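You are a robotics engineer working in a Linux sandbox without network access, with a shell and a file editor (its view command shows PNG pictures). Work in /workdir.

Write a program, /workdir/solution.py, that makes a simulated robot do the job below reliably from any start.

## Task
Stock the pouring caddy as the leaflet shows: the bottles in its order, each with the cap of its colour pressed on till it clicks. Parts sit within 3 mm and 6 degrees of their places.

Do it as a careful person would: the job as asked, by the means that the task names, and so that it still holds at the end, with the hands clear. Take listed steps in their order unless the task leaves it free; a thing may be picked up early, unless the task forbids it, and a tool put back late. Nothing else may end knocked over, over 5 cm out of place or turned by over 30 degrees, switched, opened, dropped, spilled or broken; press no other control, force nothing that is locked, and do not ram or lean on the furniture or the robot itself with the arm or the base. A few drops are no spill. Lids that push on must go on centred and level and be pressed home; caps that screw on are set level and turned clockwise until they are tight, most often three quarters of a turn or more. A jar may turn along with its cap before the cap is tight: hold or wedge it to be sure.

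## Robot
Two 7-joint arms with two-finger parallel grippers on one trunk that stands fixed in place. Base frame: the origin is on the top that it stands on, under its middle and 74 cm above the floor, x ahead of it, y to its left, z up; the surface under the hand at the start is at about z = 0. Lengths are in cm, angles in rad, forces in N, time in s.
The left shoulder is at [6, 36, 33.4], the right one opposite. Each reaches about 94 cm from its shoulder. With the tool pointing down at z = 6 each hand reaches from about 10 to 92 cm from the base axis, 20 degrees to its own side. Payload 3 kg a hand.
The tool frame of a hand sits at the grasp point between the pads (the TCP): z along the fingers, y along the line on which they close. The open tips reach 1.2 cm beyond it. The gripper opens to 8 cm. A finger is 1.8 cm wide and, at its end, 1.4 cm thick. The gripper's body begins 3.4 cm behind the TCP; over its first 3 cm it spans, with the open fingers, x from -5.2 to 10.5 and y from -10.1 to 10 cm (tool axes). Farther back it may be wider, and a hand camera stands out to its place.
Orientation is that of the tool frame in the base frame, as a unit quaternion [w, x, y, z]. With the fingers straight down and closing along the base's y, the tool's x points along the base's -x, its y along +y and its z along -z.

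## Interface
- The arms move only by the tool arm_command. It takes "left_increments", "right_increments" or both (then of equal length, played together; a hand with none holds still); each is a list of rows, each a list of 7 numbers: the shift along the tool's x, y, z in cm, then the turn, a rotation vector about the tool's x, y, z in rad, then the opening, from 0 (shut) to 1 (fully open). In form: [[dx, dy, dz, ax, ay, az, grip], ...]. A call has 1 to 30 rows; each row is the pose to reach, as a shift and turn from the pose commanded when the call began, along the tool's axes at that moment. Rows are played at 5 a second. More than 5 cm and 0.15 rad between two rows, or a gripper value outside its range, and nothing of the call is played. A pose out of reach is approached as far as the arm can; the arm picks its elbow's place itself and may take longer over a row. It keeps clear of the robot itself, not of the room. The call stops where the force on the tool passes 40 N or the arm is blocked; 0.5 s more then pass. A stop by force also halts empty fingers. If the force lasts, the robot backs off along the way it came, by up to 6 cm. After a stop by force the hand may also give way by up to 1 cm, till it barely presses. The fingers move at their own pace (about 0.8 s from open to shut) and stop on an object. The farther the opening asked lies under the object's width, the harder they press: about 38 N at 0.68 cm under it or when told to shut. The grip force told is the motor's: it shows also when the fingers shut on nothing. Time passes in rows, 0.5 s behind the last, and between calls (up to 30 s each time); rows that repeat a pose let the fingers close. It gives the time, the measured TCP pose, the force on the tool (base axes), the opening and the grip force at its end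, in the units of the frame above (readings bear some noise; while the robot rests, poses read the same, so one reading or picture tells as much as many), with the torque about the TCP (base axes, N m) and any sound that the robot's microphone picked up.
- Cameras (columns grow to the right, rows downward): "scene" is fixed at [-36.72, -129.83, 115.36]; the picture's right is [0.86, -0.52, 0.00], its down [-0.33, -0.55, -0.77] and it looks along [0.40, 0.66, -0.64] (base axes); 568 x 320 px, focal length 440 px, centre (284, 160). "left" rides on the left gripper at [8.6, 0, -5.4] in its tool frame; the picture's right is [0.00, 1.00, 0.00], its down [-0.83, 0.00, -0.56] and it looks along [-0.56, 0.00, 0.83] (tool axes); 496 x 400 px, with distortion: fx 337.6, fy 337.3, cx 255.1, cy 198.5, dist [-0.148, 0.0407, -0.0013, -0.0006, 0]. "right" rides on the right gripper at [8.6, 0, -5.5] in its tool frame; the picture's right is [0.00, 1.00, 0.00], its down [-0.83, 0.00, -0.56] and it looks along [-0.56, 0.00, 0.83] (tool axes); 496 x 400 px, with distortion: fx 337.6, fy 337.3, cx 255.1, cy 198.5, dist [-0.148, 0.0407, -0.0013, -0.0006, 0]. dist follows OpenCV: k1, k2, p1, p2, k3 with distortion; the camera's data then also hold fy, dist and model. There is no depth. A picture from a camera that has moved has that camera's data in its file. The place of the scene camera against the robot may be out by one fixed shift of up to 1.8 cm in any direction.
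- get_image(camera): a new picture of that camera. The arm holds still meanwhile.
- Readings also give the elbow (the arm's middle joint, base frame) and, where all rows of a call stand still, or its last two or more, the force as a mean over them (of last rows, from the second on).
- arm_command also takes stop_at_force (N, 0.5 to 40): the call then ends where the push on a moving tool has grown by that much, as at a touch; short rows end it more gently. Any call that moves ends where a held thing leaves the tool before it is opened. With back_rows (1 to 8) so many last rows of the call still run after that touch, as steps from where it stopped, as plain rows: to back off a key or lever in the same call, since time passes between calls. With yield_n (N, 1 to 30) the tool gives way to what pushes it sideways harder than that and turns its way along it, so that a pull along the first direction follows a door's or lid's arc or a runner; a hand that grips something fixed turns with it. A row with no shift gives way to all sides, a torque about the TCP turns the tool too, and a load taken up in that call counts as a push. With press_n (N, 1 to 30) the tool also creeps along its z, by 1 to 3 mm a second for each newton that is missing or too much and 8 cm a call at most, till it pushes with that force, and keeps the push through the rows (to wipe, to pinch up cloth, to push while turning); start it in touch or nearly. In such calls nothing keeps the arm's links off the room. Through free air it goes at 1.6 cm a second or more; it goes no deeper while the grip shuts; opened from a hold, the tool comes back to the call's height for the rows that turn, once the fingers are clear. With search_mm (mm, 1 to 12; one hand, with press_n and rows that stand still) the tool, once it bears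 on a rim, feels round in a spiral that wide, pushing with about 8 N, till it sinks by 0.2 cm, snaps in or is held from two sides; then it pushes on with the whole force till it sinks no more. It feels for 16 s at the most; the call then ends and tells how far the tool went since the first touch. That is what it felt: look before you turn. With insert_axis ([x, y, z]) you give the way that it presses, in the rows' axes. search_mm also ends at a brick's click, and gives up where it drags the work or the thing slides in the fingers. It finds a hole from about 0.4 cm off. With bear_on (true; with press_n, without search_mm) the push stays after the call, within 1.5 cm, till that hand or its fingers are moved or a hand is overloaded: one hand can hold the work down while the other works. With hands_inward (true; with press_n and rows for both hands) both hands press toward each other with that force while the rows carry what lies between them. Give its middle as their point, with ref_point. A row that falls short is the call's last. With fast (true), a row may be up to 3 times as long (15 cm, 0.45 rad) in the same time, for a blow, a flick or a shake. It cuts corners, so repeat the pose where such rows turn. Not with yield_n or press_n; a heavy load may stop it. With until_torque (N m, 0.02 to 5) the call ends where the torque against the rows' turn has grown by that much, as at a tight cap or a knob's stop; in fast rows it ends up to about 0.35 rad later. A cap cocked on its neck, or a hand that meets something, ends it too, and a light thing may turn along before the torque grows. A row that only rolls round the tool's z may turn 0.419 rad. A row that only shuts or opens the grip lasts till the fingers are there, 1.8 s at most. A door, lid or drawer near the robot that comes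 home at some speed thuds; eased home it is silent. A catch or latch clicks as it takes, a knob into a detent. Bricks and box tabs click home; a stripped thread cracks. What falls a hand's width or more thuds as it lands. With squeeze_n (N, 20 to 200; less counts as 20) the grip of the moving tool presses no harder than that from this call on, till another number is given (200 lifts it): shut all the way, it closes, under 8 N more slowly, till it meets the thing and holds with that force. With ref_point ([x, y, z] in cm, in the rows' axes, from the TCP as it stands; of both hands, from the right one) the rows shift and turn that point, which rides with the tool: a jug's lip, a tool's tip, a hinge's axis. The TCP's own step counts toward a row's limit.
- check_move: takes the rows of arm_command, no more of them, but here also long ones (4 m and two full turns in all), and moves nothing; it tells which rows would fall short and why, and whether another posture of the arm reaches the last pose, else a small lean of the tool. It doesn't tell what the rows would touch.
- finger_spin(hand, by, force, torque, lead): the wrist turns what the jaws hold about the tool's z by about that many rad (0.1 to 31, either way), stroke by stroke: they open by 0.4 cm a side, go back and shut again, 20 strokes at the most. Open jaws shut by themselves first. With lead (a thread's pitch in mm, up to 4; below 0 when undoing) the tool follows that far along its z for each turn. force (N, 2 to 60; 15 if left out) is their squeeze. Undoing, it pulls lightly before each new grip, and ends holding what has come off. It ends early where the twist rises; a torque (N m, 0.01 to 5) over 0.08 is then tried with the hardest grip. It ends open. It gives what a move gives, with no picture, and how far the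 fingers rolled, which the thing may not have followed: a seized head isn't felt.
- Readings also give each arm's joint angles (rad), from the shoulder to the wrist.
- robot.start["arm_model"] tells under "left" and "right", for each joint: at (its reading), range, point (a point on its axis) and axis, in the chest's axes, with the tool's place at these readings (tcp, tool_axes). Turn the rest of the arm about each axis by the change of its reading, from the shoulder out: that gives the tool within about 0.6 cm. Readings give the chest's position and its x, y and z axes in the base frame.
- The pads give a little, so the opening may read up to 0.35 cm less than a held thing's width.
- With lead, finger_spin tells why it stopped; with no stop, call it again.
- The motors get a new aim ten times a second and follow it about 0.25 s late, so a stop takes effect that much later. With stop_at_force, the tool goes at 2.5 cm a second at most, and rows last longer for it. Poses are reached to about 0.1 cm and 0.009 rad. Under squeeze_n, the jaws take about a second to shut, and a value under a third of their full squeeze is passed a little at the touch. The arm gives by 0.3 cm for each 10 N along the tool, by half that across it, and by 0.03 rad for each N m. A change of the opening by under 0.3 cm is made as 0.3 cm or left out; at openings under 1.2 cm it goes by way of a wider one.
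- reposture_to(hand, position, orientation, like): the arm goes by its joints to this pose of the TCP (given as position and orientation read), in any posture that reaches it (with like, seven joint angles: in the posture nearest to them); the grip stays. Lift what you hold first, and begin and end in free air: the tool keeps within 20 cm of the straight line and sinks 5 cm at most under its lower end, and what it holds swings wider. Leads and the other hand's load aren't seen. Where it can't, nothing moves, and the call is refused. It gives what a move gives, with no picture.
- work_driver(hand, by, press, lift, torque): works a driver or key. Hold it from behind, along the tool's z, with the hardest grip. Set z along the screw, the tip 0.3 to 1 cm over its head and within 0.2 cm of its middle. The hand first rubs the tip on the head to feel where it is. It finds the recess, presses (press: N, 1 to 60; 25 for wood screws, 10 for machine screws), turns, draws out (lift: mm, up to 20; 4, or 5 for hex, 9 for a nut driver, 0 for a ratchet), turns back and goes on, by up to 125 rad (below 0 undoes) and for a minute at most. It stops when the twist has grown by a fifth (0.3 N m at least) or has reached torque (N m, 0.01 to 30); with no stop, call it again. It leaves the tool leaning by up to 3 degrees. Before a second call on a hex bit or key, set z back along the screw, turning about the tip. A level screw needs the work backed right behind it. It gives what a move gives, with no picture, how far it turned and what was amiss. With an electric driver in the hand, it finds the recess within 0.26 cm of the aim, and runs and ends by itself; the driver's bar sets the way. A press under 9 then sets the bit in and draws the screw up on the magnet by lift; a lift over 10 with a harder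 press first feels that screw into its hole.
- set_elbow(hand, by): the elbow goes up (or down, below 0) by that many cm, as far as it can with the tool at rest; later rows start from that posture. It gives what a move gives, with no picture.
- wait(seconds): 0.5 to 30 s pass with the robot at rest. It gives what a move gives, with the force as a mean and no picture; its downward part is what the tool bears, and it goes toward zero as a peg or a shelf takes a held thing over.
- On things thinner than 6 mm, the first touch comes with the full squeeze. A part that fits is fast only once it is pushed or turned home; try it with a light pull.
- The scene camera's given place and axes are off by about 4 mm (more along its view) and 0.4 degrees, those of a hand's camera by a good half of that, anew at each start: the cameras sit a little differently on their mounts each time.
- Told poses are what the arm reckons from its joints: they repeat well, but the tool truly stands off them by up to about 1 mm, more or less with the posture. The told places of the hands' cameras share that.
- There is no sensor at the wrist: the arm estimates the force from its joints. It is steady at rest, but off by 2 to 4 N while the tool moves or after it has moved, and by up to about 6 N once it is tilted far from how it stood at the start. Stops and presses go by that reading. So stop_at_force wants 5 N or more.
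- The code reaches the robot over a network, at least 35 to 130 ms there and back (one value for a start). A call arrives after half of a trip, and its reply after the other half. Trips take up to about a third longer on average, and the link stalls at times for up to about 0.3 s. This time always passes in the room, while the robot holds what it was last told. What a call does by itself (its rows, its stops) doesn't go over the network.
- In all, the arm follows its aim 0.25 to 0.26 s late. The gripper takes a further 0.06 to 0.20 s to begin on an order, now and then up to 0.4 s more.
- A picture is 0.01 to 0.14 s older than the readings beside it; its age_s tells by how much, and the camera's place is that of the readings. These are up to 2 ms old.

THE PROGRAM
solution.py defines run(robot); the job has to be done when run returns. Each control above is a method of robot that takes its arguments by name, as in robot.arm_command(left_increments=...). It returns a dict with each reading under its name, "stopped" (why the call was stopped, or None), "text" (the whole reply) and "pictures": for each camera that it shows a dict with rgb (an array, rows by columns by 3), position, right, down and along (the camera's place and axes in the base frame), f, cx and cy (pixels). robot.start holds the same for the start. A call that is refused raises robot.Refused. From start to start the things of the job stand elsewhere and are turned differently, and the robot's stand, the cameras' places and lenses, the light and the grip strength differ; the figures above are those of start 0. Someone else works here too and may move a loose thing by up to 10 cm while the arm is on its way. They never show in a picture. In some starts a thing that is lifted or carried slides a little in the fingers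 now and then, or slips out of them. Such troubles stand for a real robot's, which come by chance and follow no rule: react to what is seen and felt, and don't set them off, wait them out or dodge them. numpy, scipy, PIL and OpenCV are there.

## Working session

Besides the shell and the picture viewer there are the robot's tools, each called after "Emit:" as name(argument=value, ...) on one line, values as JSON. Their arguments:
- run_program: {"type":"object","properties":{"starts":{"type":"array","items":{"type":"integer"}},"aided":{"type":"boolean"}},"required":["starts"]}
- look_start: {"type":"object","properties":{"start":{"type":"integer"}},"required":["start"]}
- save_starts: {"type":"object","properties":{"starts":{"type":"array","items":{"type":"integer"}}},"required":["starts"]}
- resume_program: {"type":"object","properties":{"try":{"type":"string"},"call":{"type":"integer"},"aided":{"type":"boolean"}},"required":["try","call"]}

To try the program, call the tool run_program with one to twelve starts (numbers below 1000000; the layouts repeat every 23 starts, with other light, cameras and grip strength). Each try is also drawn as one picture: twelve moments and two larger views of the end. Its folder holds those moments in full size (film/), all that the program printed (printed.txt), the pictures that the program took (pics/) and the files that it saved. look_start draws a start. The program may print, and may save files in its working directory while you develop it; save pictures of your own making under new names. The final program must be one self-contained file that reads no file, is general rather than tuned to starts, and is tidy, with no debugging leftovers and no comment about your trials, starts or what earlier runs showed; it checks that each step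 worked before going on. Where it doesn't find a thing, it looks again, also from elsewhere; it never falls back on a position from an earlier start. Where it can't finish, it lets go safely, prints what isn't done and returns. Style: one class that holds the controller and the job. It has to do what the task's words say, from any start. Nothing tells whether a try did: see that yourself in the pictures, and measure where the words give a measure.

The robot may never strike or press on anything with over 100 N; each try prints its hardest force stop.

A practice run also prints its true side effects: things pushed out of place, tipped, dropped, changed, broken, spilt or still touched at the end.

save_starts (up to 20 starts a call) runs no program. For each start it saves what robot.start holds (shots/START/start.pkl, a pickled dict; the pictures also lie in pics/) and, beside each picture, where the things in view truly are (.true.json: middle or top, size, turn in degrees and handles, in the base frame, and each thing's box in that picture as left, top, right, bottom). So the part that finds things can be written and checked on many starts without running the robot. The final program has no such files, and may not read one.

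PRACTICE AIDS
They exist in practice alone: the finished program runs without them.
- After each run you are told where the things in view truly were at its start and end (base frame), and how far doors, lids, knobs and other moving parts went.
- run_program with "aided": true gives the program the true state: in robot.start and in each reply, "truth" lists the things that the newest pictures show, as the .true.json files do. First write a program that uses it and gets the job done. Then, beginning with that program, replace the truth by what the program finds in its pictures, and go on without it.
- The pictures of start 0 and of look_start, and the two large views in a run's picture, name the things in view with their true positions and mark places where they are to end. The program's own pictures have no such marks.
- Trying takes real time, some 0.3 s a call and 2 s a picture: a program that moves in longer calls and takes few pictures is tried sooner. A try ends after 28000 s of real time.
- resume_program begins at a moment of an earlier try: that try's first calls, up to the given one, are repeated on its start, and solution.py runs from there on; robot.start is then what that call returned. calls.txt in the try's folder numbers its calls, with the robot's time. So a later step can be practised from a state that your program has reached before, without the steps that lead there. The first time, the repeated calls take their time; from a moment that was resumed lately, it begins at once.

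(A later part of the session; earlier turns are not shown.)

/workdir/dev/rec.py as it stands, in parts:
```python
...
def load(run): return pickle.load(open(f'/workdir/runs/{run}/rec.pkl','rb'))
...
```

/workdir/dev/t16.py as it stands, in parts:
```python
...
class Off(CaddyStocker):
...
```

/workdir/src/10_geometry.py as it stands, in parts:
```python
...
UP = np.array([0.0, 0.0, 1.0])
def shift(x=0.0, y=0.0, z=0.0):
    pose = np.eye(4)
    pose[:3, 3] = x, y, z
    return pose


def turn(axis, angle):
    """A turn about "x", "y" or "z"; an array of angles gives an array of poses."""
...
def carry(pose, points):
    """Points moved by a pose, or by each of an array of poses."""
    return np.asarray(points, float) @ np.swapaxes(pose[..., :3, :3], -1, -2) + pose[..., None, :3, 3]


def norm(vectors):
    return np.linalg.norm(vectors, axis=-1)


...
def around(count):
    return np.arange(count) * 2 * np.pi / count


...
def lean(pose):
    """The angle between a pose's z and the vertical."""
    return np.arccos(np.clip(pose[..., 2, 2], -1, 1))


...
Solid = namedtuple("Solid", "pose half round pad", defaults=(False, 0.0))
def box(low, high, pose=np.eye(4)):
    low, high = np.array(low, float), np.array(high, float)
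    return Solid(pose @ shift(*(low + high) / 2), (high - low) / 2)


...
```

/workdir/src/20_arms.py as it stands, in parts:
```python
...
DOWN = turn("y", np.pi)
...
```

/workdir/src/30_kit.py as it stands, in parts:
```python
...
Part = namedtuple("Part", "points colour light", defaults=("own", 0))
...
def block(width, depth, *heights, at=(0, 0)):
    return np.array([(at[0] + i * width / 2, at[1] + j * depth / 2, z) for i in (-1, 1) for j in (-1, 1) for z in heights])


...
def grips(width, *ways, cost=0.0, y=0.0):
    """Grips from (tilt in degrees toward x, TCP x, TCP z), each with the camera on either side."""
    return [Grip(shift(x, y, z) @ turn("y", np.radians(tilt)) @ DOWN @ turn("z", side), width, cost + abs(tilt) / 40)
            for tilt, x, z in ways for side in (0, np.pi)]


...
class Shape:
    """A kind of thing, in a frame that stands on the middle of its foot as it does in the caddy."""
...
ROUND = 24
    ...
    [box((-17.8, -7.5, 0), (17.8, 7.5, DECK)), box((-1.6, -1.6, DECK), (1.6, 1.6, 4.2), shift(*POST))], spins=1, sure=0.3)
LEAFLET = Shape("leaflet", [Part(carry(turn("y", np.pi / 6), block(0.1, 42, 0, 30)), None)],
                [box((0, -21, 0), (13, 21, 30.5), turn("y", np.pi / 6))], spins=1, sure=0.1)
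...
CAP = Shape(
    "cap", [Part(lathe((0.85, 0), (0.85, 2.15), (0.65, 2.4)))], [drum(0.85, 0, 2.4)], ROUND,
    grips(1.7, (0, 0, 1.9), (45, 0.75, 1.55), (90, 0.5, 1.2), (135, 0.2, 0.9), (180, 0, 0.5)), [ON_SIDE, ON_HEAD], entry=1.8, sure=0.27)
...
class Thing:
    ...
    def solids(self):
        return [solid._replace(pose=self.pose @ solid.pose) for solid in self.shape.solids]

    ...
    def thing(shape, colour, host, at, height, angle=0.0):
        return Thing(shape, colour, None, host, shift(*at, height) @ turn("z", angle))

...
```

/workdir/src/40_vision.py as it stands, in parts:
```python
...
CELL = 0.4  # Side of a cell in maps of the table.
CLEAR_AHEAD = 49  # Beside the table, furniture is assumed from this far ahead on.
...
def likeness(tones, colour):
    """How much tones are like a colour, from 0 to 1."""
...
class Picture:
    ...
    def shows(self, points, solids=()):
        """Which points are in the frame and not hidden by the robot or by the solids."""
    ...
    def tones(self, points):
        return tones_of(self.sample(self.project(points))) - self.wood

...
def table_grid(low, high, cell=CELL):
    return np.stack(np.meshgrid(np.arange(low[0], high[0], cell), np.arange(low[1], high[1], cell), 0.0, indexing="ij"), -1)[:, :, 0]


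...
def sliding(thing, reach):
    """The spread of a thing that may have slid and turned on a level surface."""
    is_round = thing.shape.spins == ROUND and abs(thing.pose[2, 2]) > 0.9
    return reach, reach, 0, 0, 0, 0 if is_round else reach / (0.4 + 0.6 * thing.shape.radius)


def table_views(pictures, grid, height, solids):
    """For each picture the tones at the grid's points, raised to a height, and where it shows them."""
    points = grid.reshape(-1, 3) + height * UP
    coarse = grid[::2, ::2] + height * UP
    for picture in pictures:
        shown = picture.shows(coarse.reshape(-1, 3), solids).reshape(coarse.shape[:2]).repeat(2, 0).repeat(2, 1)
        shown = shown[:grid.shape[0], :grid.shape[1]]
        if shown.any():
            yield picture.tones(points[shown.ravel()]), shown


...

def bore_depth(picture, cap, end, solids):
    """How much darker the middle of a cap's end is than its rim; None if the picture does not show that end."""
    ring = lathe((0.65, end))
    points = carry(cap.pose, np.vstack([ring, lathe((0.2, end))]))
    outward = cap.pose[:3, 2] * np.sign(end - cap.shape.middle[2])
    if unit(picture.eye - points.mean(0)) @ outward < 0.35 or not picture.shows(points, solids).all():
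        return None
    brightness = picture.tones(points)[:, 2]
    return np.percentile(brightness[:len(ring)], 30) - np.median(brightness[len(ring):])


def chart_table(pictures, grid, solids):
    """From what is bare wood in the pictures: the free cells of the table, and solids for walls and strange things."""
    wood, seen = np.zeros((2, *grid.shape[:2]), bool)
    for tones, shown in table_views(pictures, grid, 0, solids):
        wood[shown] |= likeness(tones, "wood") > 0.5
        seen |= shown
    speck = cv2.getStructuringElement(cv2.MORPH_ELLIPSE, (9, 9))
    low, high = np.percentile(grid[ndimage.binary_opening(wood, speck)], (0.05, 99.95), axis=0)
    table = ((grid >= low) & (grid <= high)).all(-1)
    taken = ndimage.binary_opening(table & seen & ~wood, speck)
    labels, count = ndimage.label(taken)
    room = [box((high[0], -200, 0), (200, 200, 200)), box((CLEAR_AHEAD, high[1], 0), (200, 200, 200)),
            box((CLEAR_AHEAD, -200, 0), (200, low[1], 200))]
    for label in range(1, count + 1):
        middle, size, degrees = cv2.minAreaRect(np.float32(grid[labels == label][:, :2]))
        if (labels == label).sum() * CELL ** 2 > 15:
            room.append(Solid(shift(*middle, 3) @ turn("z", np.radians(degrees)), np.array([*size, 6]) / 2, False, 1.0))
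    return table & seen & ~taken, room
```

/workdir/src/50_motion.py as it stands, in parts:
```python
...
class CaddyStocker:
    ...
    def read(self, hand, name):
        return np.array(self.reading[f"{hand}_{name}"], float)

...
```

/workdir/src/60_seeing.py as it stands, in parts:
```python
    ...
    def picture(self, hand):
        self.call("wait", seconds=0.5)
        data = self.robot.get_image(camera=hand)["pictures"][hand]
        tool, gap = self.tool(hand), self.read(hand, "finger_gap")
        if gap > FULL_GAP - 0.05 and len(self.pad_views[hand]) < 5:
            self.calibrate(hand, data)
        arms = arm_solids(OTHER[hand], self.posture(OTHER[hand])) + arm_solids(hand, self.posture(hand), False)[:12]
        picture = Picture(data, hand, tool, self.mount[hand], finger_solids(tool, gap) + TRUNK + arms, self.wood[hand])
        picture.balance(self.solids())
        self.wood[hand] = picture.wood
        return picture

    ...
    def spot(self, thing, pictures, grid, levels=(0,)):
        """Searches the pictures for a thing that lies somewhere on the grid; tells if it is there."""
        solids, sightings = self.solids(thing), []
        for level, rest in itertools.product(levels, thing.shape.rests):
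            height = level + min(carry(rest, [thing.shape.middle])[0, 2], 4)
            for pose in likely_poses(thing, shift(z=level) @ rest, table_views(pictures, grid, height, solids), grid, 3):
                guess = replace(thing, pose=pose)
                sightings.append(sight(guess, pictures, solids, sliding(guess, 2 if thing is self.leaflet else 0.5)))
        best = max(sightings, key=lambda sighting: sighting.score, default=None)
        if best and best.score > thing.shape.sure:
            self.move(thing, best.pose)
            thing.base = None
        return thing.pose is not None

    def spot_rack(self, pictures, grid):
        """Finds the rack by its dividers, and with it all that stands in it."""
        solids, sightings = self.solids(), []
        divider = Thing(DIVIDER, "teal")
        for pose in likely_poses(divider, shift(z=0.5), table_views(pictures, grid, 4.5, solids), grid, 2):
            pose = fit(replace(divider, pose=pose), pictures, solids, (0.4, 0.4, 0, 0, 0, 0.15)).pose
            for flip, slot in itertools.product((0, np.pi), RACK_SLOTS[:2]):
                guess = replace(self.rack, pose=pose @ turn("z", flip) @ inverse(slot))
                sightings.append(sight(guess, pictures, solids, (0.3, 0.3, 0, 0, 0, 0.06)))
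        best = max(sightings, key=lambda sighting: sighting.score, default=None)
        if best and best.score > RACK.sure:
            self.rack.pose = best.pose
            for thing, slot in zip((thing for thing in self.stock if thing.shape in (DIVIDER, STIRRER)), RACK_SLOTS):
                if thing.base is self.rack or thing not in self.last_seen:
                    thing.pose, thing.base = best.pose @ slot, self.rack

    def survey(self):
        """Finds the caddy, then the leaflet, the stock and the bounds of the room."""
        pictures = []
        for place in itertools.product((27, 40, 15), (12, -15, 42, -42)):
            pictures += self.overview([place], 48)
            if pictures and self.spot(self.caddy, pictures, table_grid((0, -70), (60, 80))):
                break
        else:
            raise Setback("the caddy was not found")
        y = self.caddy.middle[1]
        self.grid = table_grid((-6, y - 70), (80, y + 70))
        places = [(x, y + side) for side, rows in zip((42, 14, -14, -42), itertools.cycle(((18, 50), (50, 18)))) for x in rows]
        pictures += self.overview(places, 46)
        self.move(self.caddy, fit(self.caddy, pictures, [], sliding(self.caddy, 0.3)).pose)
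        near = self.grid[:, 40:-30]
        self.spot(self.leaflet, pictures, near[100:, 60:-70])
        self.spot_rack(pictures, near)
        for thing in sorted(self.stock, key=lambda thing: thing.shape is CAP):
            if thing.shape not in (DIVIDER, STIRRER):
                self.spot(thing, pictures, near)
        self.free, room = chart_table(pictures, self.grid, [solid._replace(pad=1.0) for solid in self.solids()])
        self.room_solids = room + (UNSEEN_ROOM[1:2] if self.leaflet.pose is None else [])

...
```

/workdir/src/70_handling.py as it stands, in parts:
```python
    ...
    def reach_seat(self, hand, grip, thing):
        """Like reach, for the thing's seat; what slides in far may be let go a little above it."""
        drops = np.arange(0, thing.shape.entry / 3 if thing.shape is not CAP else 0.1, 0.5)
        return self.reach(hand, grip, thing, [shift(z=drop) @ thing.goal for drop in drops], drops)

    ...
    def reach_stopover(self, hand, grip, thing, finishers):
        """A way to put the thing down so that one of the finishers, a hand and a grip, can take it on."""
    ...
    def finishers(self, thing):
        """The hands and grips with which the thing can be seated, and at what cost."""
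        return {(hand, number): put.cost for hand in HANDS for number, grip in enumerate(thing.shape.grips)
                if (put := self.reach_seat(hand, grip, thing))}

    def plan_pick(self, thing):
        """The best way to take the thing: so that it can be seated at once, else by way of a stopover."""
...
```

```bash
        s.n+=1; return s.Ps if s.n==1 else []
def offline(k):
    c=Off(survey(k)); c.survey(); return c
if __name__=='__main__':
  ims=[]
  for k in map(int,sys.argv[1:]):
    t0=time.time(); c=offline(k); T=true_things(k); out=[]
    for t in c.things:
        if t.pose is None: out.append(f'MISSING {t}'); continue
        tt=[u for u in T if u.shape is t.shape and (u.colour==t.colour or t.shape is STIRRER)]
        if tt and (e:=min(norm(u.middle-t.middle) for u in tt))>.3: out.append(f'{t} {e:.2f}')
    print(k,round(time.time()-t0),'leaflet',c.leaflet.pose is not None and (c.leaflet.pose[:2,3].round(1),round(np.degrees(heading(c.leaflet.pose[:3,0])))),'walls',[round(float(x),0) for x in((r.pose[:2,3]-r.half[:2])[j] for r,j in zip(c.room_solids[:2],(0,1)))],'strangers',[(r.pose[:2,3]-(0,c.caddy.middle[1])).round().astype(int).tolist() for r in c.room_solids[3:]],out,flush=True)
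    pickle.dump(([(t.pose,c.things.index(t.base) if t.base else None) for t in c.things],c.room_solids and [tuple(r) for r in c.room_solids],c.grid,c.free),open(f'/workdir/dev/world{k}.pkl','wb'))
EOF
sed -i "s#^for _f in sorted.*#exec(compile(''.join(open(_f).read() for _f in sorted(glob.glob('/workdir/src/[0-9]*.py'))),'/workdir/dev/all.py','exec')); open('/workdir/dev/all.py','w').write(''.join(open(_f).read() for _f in sorted(glob.glob('/workdir/src/[0-9]*.py'))))#; s/f.quality/f.score/" dev/lib.py
export OMP_NUM_THREADS=1 OPENBLAS_NUM_THREADS=1; python3 dev/t16.py 0 2 3 4 5 6 7 8 9 10 11 > /tmp/a 2>&1 & python3 dev/t16.py 12 13 14 15 17 18 19 20 21 22 >/tmp/b 2>&1; wait; cat /tmp/a /tmp/b
```

```text
0 7 leaflet (array([52.7, -6. ]), 1) walls [75.0, 49.0] strangers [[27, -54], [29, -65], [38, -56], [66, -18]] ['orange cap 0.41', 'teal divider 0.41', 'wood stirrer 0.37', 'wood stirrer 0.31']
2 7 leaflet (array([53.8, 47.8]), 0) walls [74.0, 107.0] strangers [[28, -67], [27, -56]] ['orange bottle 0.33', 'blue bottle 66.27', 'yellow cap 0.42', 'orange cap 0.38', 'teal divider 0.35', 'teal divider 0.40', 'MISSING sky measuring cup', 'wood stirrer 0.51', 'wood stirrer 0.49']
3 7 leaflet (array([52.1, 26. ]), 5) walls [75.0, 97.0] strangers [[28, -66], [27, -55], [62, 18]] []
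4 7 leaflet (array([61.1, 18.9]), -4) walls [75.0, 87.0] strangers [[28, -66], [27, -54], [57, -10], [57, 1], [61, 18], [70, 18]] ['green cap 0.46']
5 7 leaflet (array([53.9,  7.3]), 0) walls [75.0, 68.0] strangers [[28, -67], [27, -57]] ['wood stirrer 0.34', 'wood stirrer 0.33']
6 7 leaflet (array([53.8, 12.2]), -2) walls [75.0, 77.0] strangers [[28, -66], [27, -55]] []
7 7 leaflet (array([54. , 16.9]), 0) walls [75.0, 77.0] strangers [[28, -65], [27, -52], [38, -53]] []
8 8 leaflet (array([61.2,  7.2]), -3) walls [75.0, 67.0] strangers [[28, -67], [27, -56], [57, -8], [57, 11]] ['blue bottle 40.65', 'MISSING sky measuring cup', 'wood stirrer 0.33', 'wood stirrer 0.32']
9 7 leaflet (array([47.5, 52.2]), -3) walls [70.0, 107.0] strangers [[23, -68], [22, -58]] ['sky measuring cup 0.33']
10 8 leaflet (array([50.4, 17.4]), 1) walls [75.0, 77.0] strangers [[28, -64], [27, -50]] []
11 7 leaflet (array([54.1, -3.1]), 0) walls [75.0, 58.0] strangers [[28, -65], [27, -52], [38, -53]] ['blue bottle 48.68', 'MISSING sky measuring cup', 'wood stirrer 0.32']
12 7 leaflet (array([54.1,  5.4]), 3) walls [75.0, 77.0] strangers [[28, -66], [27, -55], [59, 14]] ['MISSING red cap']
13 7 leaflet (array([54. , 17.2]), 0) walls [75.0, 77.0] strangers [[28, -67], [27, -56], [38, -57]] ['blue bottle 47.19', 'teal divider 0.33', 'teal divider 0.32', 'MISSING sky measuring cup', 'wood stirrer 0.37', 'wood stirrer 0.36']
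14 7 leaflet (array([53.9, -3.8]), 0) walls [75.0, 48.0] strangers [[27, -50], [30, -62], [38, -52], [64, -13]] ['blue bottle 82.83', 'MISSING sky measuring cup']
15 7 leaflet (array([ 53.1, -12.7]), -2) walls [75.0, 49.0] strangers [[27, -58], [29, -68], [38, -60]] ['wood stirrer 0.31', 'wood stirrer 0.32']
17 7 leaflet (array([54. , 25.8]), 0) walls [75.0, 87.0] strangers [[28, -66], [27, -55]] ['wood stirrer 0.31']
18 7 leaflet (array([53.8, 12.1]), -1) walls [75.0, 68.0] strangers [[28, -65], [27, -53]] []
19 8 leaflet (array([53.9,  8.7]), 0) walls [75.0, 77.0] strangers [[28, -66], [27, -55], [61, 18]] ['MISSING white split cup']
20 7 leaflet (array([50.8, 10.9]), 4) walls [75.0, 67.0] strangers [[28, -66], [27, -55]] ['blue bottle 67.50', 'MISSING sky measuring cup']
21 7 leaflet (array([52.6, 42.2]), -1) walls [75.0, 102.0] strangers [[28, -66], [27, -55]] []
22 8 leaflet (array([54.1, 46.8]), 2) walls [74.0, 107.0] strangers [[28, -66], [27, -55]] []
```

```bash
cd /workdir && python3 - <<'EOF'
p='src/40_vision.py'; s=open(p).read()
a=s.index('def table_views('); b=s.index('def bore_depth')
s=s[:a]+'''def colour_map(pictures, colour, grid, height, solids):
    """How like the colour the pictures show the grid's points, raised to a height; nan where none shows them."""
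    points, coarse = grid + height * UP, grid[::2, ::2] + height * UP
    total, seen = np.zeros((2, *grid.shape[:2]), np.float32)
    for picture in pictures:
        shown = picture.shows(coarse.reshape(-1, 3), solids).reshape(coarse.shape[:2]).repeat(2, 0).repeat(2, 1)
        shown = shown[:grid.shape[0], :grid.shape[1]]
        if shown.any():
            total[shown] += likeness(picture.tones(points[shown]), colour)
            seen += shown
    return total / np.where(seen, seen, np.nan)


def best_footprints(votes, grid, corners, angles, count):
    """The poses on the grid in which a footprint has most votes inside it and fewest around it."""
    size = int(norm(corners[:, :2]).max() / CELL) + 4
    scores = []
    for angle in angles:
        cells = carry(turn("z", angle), corners)[:, 1::-1] / CELL + size
        inside = cv2.fillConvexPoly(np.zeros((2 * size + 1,) * 2, np.float32), cv2.convexHull(np.int32(cells * 16)), 1, shift=4)
        ring = cv2.dilate(inside, np.ones((7, 7))) - cv2.dilate(inside, np.ones((3, 3)))
        scores.append(cv2.filter2D(np.nan_to_num(votes), -1, inside / inside.sum() - ring / ring.sum(), borderType=cv2.BORDER_CONSTANT))
    best, angle = np.max(scores, axis=0), np.take(angles, np.argmax(scores, axis=0))
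    peaks = np.argwhere((best == ndimage.maximum_filter(best, 9)) & (best > max(0.08, 0.4 * best.max())))
    return [shift(*grid[i, j]) @ turn("z", angle[i, j]) for i, j in sorted(peaks.tolist(), key=lambda peak: -best[tuple(peak)])[:count]]


def likely_poses(thing, rest, pictures, grid, solids, count):
    """The poses of that rest in which the pictures have the thing's colour."""
    corners = carry(rest, thing.shape.points)
    votes = colour_map(pictures, thing.colour, grid, corners[:, 2].min() + min(np.ptp(corners[:, 2]) / 2, 4), solids)
    steps = 1 if thing.shape.spins == ROUND and abs(rest[2, 2]) > 0.9 else int(6 + thing.shape.radius)
    flips = around(1 if thing.shape.spins > 1 and rest[2, 2] > 0.9 or thing.shape is CAP else 2)
    return [pose @ turn("z", flip) @ rest for pose in best_footprints(votes, grid, corners, around(steps) / 2, count) for flip in flips]


'''+s[b:]
a=s.index('def chart_table(')
s=s[:a]+'''def chart_table(pictures, grid, solids):
    """From where the table's wood shows: its free cells, and solids for the walls and for strange things."""
    wood = colour_map(pictures, "wood", grid, 0, [solid._replace(pad=1.5) for solid in solids])
    speck = cv2.getStructuringElement(cv2.MORPH_ELLIPSE, (9, 9))
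    low, high = np.percentile(grid[ndimage.binary_opening(wood > 0.5, speck)], (0.05, 99.95), axis=0)
    table = ((grid >= low) & (grid <= high)).all(-1)
    labels, count = ndimage.label(ndimage.binary_opening(table & (wood < 0.5), speck))
    room = [box((high[0], -200, 0), (200, 200, 200)), box((CLEAR_AHEAD, high[1], 0), (200, 200, 200)),
            box((CLEAR_AHEAD, -200, 0), (200, low[1], 200))]
    for label in range(1, count + 1):
        middle, size, degrees = cv2.minAreaRect(np.float32(grid[labels == label][:, :2]))
        if (labels == label).sum() * CELL ** 2 > 15:
            room.append(Solid(shift(*middle, 3) @ turn("z", np.radians(degrees)), np.array([*size, 6]) / 2, False, 0.7))
    return table & np.isfinite(wood) & (labels == 0), room


'''
open(p,'w').write(s)
p='src/30_kit.py'; s=open(p).read()
a=s.index('LEAFLET = '); b=s.index('RACK = ')
s=s[:a]+'''LEAFLET = Shape("leaflet", [Part(block(8, 42, 0, at=(4, 0)))], [box((0, -21.5, 0), (13, 21.5, 30.5), turn("y", np.pi / 6))])
'''+s[b:]
open(p,'w').write(s)
p='src/60_seeing.py'; s=open(p).read()
s=s.replace('''            height = level + min(carry(rest, [thing.shape.middle])[0, 2], 4)
            for pose in likely_poses(thing, shift(z=level) @ rest, table_views(pictures, grid, height, solids), grid, 3):''','''            for pose in likely_poses(thing, shift(z=level) @ rest, pictures, grid, solids, 3):''')
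s=s.replace("sliding(guess, 2 if thing is self.leaflet else 0.5)","sliding(guess, 0.5)")
s=s.replace("likely_poses(divider, shift(z=0.5), table_views(pictures, grid, 4.5, solids), grid, 2)","likely_poses(divider, shift(z=0.5), pictures, grid, solids, 2)")
s=s.replace('''        self.spot(self.leaflet, pictures, near[100:, 60:-70])
''','''        self.spot_leaflet(pictures, table_grid((36, y - 40), (70, y + 40)))
''')
s=s.replace("key=lambda thing: thing.shape is CAP)","key=lambda thing: (thing.shape is CAP, -thing.shape.sure))")
s=s.replace("[solid._replace(pad=1.0) for solid in self.solids()]","self.solids()")
s=s.replace('''    def spot_rack(''','''    def spot_leaflet(self, pictures, grid):
        """Finds the leaflet's stand by the strip of table that its foot covers."""
        covered = 1 - colour_map(pictures, "wood", grid, 0, self.solids())
        poses = best_footprints(covered, grid, LEAFLET.points, np.linspace(-0.3, 0.3, 31), 1)
        self.leaflet.pose = poses[0] if poses else None

    def spot_rack(''')
open(p,'w').write(s)
EOF
export OMP_NUM_THREADS=1 OPENBLAS_NUM_THREADS=1; python3 dev/t16.py 0 2 3 4 5 6 7 8 9 10 11 > /tmp/a 2>&1 & python3 dev/t16.py 12 13 14 15 17 18 19 20 21 22 >/tmp/b 2>&1; wait; cat /tmp/a /tmp/b
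```

```text
0 8 leaflet (array([ 53.2, -15.3]), 0) walls [75.0, 47.0] strangers [[27, -54], [29, -65], [38, -56]] ['orange cap 0.41', 'wood stirrer 0.32', 'wood stirrer 0.30']
2 8 leaflet (array([61.2, 46.7]), 0) walls [74.0, 107.0] strangers [[28, -67], [27, -56], [38, -57], [56, -1]] ['orange bottle 0.33', 'yellow cap 0.42', 'orange cap 0.38', 'teal divider 0.35', 'teal divider 0.40', 'wood stirrer 0.51', 'wood stirrer 0.49']
3 8 leaflet (array([51.2, 37.6]), 3) walls [75.0, 97.0] strangers [[28, -66], [27, -55], [38, -56]] []
4 8 leaflet (array([54.4, 27.3]), 0) walls [75.0, 87.0] strangers [[28, -66], [27, -54], [38, -55]] ['green cap 0.46']
5 8 leaflet (array([54. ,  6.2]), 0) walls [75.0, 67.0] strangers [[28, -67], [27, -57], [38, -58]] ['wood stirrer 0.34', 'wood stirrer 0.33']
6 8 leaflet (array([54.4, 13. ]), -1) walls [75.0, 77.0] strangers [[28, -66], [27, -55], [38, -56]] []
7 8 leaflet (array([61.2,  6.6]), 0) walls [75.0, 77.0] strangers [[29, -65], [27, -52], [38, -54], [56, -6], [61, 16]] []
8 9 leaflet (array([61.2,  4.9]), 0) walls [75.0, 67.0] strangers [[28, -67], [27, -56], [38, -58], [57, -10], [57, 12]] ['wood stirrer 0.33', 'wood stirrer 0.31']
9 7 leaflet (array([47.6, 52.2]), -3) walls [70.0, 107.0] strangers [[23, -68], [22, -57], [33, -59]] ['sky measuring cup 0.33']
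10 8 leaflet (array([50.8, 17.3]), 1) walls [75.0, 77.0] strangers [[29, -64], [27, -50], [38, -51]] []
11 8 leaflet (array([54.4, -3.3]), 0) walls [75.0, 57.0] strangers [[28, -65], [27, -52], [38, -53]] ['sky measuring cup 0.36', 'wood stirrer 0.32']
12 8 leaflet (array([53.2, 12.6]), 3) walls [75.0, 77.0] strangers [[28, -66], [27, -55], [38, -56]] []
13 8 leaflet (array([54.4, 16.8]), 0) walls [75.0, 77.0] strangers [[28, -67], [27, -56], [38, -57]] ['teal divider 0.33', 'teal divider 0.32', 'wood stirrer 0.37', 'wood stirrer 0.36']
14 8 leaflet (array([ 54.4, -13.4]), 0) walls [75.0, 47.0] strangers [[27, -50], [30, -62], [37, -52]] []
15 9 leaflet (array([ 53.2, -12.2]), -2) walls [75.0, 47.0] strangers [[27, -58], [29, -68], [38, -59]] ['wood stirrer 0.31', 'wood stirrer 0.32']
17 8 leaflet (array([54. , 27.1]), 0) walls [75.0, 87.0] strangers [[28, -66], [27, -55], [38, -56]] ['wood stirrer 0.31']
18 8 leaflet (array([54. , 13.1]), -1) walls [75.0, 67.0] strangers [[28, -65], [27, -53], [38, -55]] []
19 9 leaflet (array([54., 17.]), 0) walls [75.0, 77.0] strangers [[28, -66], [27, -54], [38, -56]] []
20 9 leaflet (array([61.2,  5.8]), 0) walls [75.0, 67.0] strangers [[28, -66], [27, -55], [38, -56], [54, 4], [64, 24]] []
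21 8 leaflet (array([52.8, 42. ]), -2) walls [75.0, 102.0] strangers [[28, -66], [27, -55], [38, -56]] []
22 9 leaflet (array([61.2, 46.5]), 0) walls [74.0, 107.0] strangers [[28, -66], [27, -55], [38, -56], [56, -8], [56, 13]] []
```

```bash
cd /workdir && sed -i 's/Part(block(8, 42, 0, at=(4, 0)))/Part(block(15, 42, 0, at=(7.5, 0)))/' src/30_kit.py && sed -i 's/covered = 1 - colour_map/covered = 1 - 2 * colour_map/; s/table_grid((36, y - 40), (70, y + 40))/table_grid((36, y - 40), (64, y + 40))/' src/60_seeing.py
export OMP_NUM_THREADS=1 OPENBLAS_NUM_THREADS=1; python3 dev/t16.py 0 2 3 4 5 6 7 8 9 10 11 > /tmp/a 2>&1 & python3 dev/t16.py 12 13 14 15 17 18 19 20 21 22 >/tmp/b 2>&1; wait; cat /tmp/a /tmp/b | cut -c1-140
cat > dev/t17.py <<'EOF'
from t16 import *
def world(k):
    c=Off(survey(k)); W,room,c.grid,c.free=pickle.load(open(f'/workdir/dev/world{k}.pkl','rb')); c.room_solids=[Solid(*r) for r in room]
    for t,(p,b) in zip(c.things,W): t.pose=p; t.base=None if b is None else c.things[b]
    return c
def gname(t,g): 
    return f"{np.degrees(lean(g.pose@DOWN)):.0f}{'ab'[[x.pose is g.pose for x in t.shape.grips].index(True)%2]}"
if __name__=='__main__':
  for k in map(int,sys.argv[1:]):
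    c=world(k); out=[]; t00=time.time()
    for t in c.stock:
        o=f'{t.colour[:2]}{t.shape.name[:3]}:'
        for n in range(3):
            try: p=c.plan_pick(t)
            except Setback as e: o+='FAIL(%d fin)'%len(c.finishers(t)); break
            put=c.reach_seat(p.hand,p.grip,t); o+=f'{p.hand[0]}{gname(t,p.grip)}/{p.cost:.0f}'
            if put: break
            put=c.reach_stopover(p.hand,p.grip,t,[(h,t.shape.grips[i]) for h,i in c.finishers(t)]); t.pose=put.pose; o+='>'
        t.pose=t.goal; t.base=t.host; out.append(o)
    print(k,round(time.time()-t00),' '.join(out),flush=True)
EOF
python3 dev/t17.py 0 2 3 4 > /tmp/a 2>&1 & python3 dev/t17.py 5 9 13 14 >/tmp/b 2>&1; wait; cat /tmp/a /tmp/b
```

```text
0 8 leaflet (array([ 52.4, -15.3]), 2) walls [75.0, 47.0] strangers [[27, -54], [29, -65], [38, -56]] ['orange cap 0.41', 'wood stirrer 0.32
2 7 leaflet (array([54. , 46.7]), 0) walls [74.0, 107.0] strangers [[28, -67], [27, -56], [38, -57]] ['orange bottle 0.33', 'yellow cap 0.42
3 7 leaflet (array([50.4, 37.6]), 6) walls [75.0, 97.0] strangers [[28, -66], [27, -55], [38, -56]] []
4 8 leaflet (array([54. , 27.3]), 0) walls [75.0, 87.0] strangers [[28, -66], [27, -54], [38, -55]] ['green cap 0.46']
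5 8 leaflet (array([54. ,  6.2]), 0) walls [75.0, 67.0] strangers [[28, -67], [27, -57], [38, -58]] ['wood stirrer 0.34', 'wood stirrer 0.33
6 8 leaflet (array([54., 13.]), -1) walls [75.0, 77.0] strangers [[28, -66], [27, -55], [38, -56]] []
7 8 leaflet (array([54., 17.]), 0) walls [75.0, 77.0] strangers [[29, -65], [27, -52], [38, -54]] []
8 8 leaflet (array([54. ,  6.5]), 0) walls [75.0, 67.0] strangers [[28, -67], [27, -56], [38, -58]] ['wood stirrer 0.33', 'wood stirrer 0.31
9 7 leaflet (array([47.6, 51.8]), -3) walls [70.0, 107.0] strangers [[23, -68], [22, -57], [33, -59]] ['sky measuring cup 0.33']
10 8 leaflet (array([50.8, 17.3]), 1) walls [75.0, 77.0] strangers [[29, -64], [27, -50], [38, -51]] []
11 8 leaflet (array([54. , -3.3]), 0) walls [75.0, 57.0] strangers [[28, -65], [27, -52], [38, -53]] ['sky measuring cup 0.36', 'wood stirre
12 8 leaflet (array([52.8, 13. ]), 5) walls [75.0, 77.0] strangers [[28, -66], [27, -55], [38, -56]] []
13 8 leaflet (array([54. , 16.8]), 0) walls [75.0, 77.0] strangers [[28, -67], [27, -56], [38, -57]] ['teal divider 0.33', 'teal divider 0.3
14 8 leaflet (array([ 54. , -13.4]), 0) walls [75.0, 47.0] strangers [[27, -50], [30, -62], [37, -52]] []
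15 8 leaflet (array([ 53.2, -11.8]), -2) walls [75.0, 47.0] strangers [[27, -58], [29, -68], [38, -59]] ['wood stirrer 0.31', 'wood stirrer 
17 8 leaflet (array([54. , 27.1]), 0) walls [75.0, 87.0] strangers [[28, -66], [27, -55], [38, -56]] ['wood stirrer 0.31']
18 8 leaflet (array([53.6, 13.1]), -1) walls [75.0, 67.0] strangers [[28, -65], [27, -53], [38, -55]] []
19 9 leaflet (array([53.2, 17.4]), -2) walls [75.0, 77.0] strangers [[28, -66], [27, -54], [38, -56]] []
20 8 leaflet (array([50.4, 11. ]), 5) walls [75.0, 67.0] strangers [[28, -66], [27, -55], [38, -56]] []
21 8 leaflet (array([52.4, 41.6]), -3) walls [75.0, 102.0] strangers [[28, -66], [27, -55], [38, -56]] []
22 8 leaflet (array([53.2, 47.7]), -2) walls [74.0, 107.0] strangers [[28, -66], [27, -55], [38, -56]] []
Traceback (most recent call last):
  File "/workdir/dev/t17.py", line 14, in <module>
    try: p=c.plan_pick(t)
           ~~~~~~~~~~~^^^
  File "/workdir/dev/all.py", line 1156, in plan_pick
    grips, finishers = thing.shape.grips, self.finishers(thing)
                                          ~~~~~~~~~~~~~~^^^^^^^
  File "/workdir/dev/all.py", line 1152, in finishers
    if (put := self.reach_seat(hand, grip, thing))}
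               ~~~~~~~~~~~~~~~^^^^^^^^^^^^^^^^^^^
  File "/workdir/dev/all.py", line 1119, in reach_seat
    return self.reach(hand, grip, thing, [shift(z=drop) @ thing.goal for drop in drops], drops)
           ~~~~~~~~~~^^^^^^^^^^^^^^^^^^^^^^^^^^^^^^^^^^^^^^^^^^^^^^^^^^^^^^^^^^^^^^^^^^^^^^^^^^
  File "/workdir/dev/all.py", line 1105, in reach
    gaps = self.room(hand, postures[best], self.scene(hand, 0, thing), spheres[:7])
  File "/workdir/dev/all.py", line 823, in room
    own.min((1, 2)), fore.min((1, 2))], axis=0)
                     ~~~~~~~~^^^^^^^^
ValueError: zero-size array to reduction operation minimum which has no identity
Traceback (most recent call last):
  File "/workdir/dev/t17.py", line 14, in <module>
    try: p=c.plan_pick(t)
           ~~~~~~~~~~~^^^
  File "/workdir/dev/all.py", line 1156, in plan_pick
    grips, finishers = thing.shape.grips, self.finishers(thing)
                                          ~~~~~~~~~~~~~~^^^^^^^
  File "/workdir/dev/all.py", line 1152, in finishers
    if (put := self.reach_seat(hand, grip, thing))}
               ~~~~~~~~~~~~~~~^^^^^^^^^^^^^^^^^^^
  File "/workdir/dev/all.py", line 1119, in reach_seat
    return self.reach(hand, grip, thing, [shift(z=drop) @ thing.goal for drop in drops], drops)
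           ~~~~~~~~~~^^^^^^^^^^^^^^^^^^^^^^^^^^^^^^^^^^^^^^^^^^^^^^^^^^^^^^^^^^^^^^^^^^^^^^^^^^
  File "/workdir/dev/all.py", line 1105, in reach
    gaps = self.room(hand, postures[best], self.scene(hand, 0, thing), spheres[:7])
  File "/workdir/dev/all.py", line 823, in room
    own.min((1, 2)), fore.min((1, 2))], axis=0)
                     ~~~~~~~~^^^^^^^^
ValueError: zero-size array to reduction operation minimum which has no identity
```

```bash
cd /workdir && sed -i 's/fore.min((1, 2))\]/fore.min((1, 2), initial=Solids.FAR)]/' src/50_motion.py
export OMP_NUM_THREADS=1 OPENBLAS_NUM_THREADS=1; python3 dev/t17.py 0 2 3 4 > /tmp/a 2>&1 & python3 dev/t17.py 5 9 13 14 >/tmp/b 2>&1; wait; cat /tmp/a /tmp/b
```

```text
0 16 grbot:r0a/3 rebot:l0a/2 yebot:l0a/3 pubot:l0a/3 orbot:r20b/5 blbot:l0a/3 grcap:l90b/7>l45b/5 recap:FAIL(8 fin) yecap:FAIL(8 fin) pucap:FAIL(8 fin) orcap:FAIL(8 fin) blcap:r45b/8 whspl:r0b/4 tediv:r25a/8 tediv:r25a/8 blcan:r20b/10 pistr:r20a/5 skmea:l20a/6 wosti:l0a/4 wosti:l20a/5
2 14 grbot:l0b/2 rebot:l0b/3 yebot:l0b/2 pubot:l0b/3 orbot:l20a/3 blbot:l0b/3 grcap:l45b/7 recap:FAIL(4 fin) yecap:l90a/4>l45b/7 pucap:l45b/10 orcap:FAIL(6 fin) blcap:r90b/4>r45b/7 whspl:l0a/3 tediv:l35a/8 tediv:l25a/8 blcan:FAIL(0 fin) pistr:l20a/6 skmea:l35a/11 wosti:l0a/1>r20b/5 wosti:FAIL(0 fin)
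3 18 grbot:l0a/2 rebot:l45a/9 yebot:l0b/3 pubot:l20a/4 orbot:l35a/6 blbot:l0a/3 grcap:r90b/4>l45b/6 recap:FAIL(6 fin) yecap:r90b/6>r45b/7 pucap:FAIL(8 fin) orcap:l90b/3>r45b/7 blcap:l90a/4>r45b/6 whspl:l20b/7 tediv:l25a/3>l12b/8 tediv:l18a/12 blcan:r0a/5 pistr:r0a/6 skmea:l20a/7 wosti:l20a/4 wosti:r0a/4
4 16 grbot:l20a/3 rebot:l0a/3 yebot:l35a/4 pubot:l35a/4 orbot:l0b/2 blbot:l35a/5 grcap:l0b/4 recap:l45b/8 yecap:r45b/6 pucap:FAIL(8 fin) orcap:l45b/7 blcap:FAIL(8 fin) whspl:r0b/4 tediv:l25a/3>l18b/8 tediv:l25a/3>l12b/8 blcan:r0a/7 pistr:r20b/5 skmea:r0a/5 wosti:l0a/3 wosti:r0a/3
5 18 grbot:l0a/3 rebot:r0a/3 yebot:l35a/5 pubot:r0a/3 orbot:l35a/5 blbot:r20b/4 grcap:l90b/4>l45b/5 recap:FAIL(8 fin) yecap:FAIL(8 fin) pucap:r45b/8 orcap:FAIL(6 fin) blcap:l90b/4>l45b/6 whspl:r0b/3 tediv:l25a/7 tediv:l35a/8 blcan:r20b/6 pistr:r0a/4 skmea:r0a/4 wosti:r0a/3 wosti:r0a/3
9 14 grbot:l0a/2 rebot:l0a/3 yebot:l0b/3 pubot:l20a/4 orbot:l60a/11 blbot:l20a/4 grcap:FAIL(4 fin) recap:FAIL(4 fin) yecap:FAIL(4 fin) pucap:l45b/8 orcap:r45b/7 blcap:r45b/7 whspl:l0a/4 tediv:l35a/9 tediv:l25a/3>l0a/5 blcan:FAIL(0 fin) pistr:FAIL(0 fin) skmea:FAIL(0 fin) wosti:FAIL(0 fin) wosti:FAIL(0 fin)
13 20 grbot:r0a/3 rebot:l20a/3 yebot:l35b/7 pubot:l35a/4 orbot:l0b/2 blbot:l0a/3 grcap:l90b/4>l45b/5 recap:FAIL(8 fin) yecap:l90b/5>l45b/6 pucap:l90b/4>l45b/6 orcap:l45b/8 blcap:r45b/8 whspl:FAIL(2 fin) tediv:l25a/3>l18b/8 tediv:l25a/3>l12b/9 blcan:r0a/5 pistr:r0a/5 skmea:r0b/5 wosti:l0a/3 wosti:l0a/3
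14 18 grbot:l20b/5 rebot:r0a/3 yebot:l0a/2 pubot:l0a/2 orbot:r20a/4 blbot:l0b/3 grcap:r90a/5>l45b/5 recap:FAIL(8 fin) yecap:r90a/4>l45b/6 pucap:l90b/4>l45b/6 orcap:l90a/5>l45b/6 blcap:FAIL(8 fin) whspl:l0a/5 tediv:l25a/8 tediv:l25a/8 blcan:r20a/8 pistr:r20a/6 skmea:r0a/5 wosti:l0b/4 wosti:FAIL(0 fin)
```

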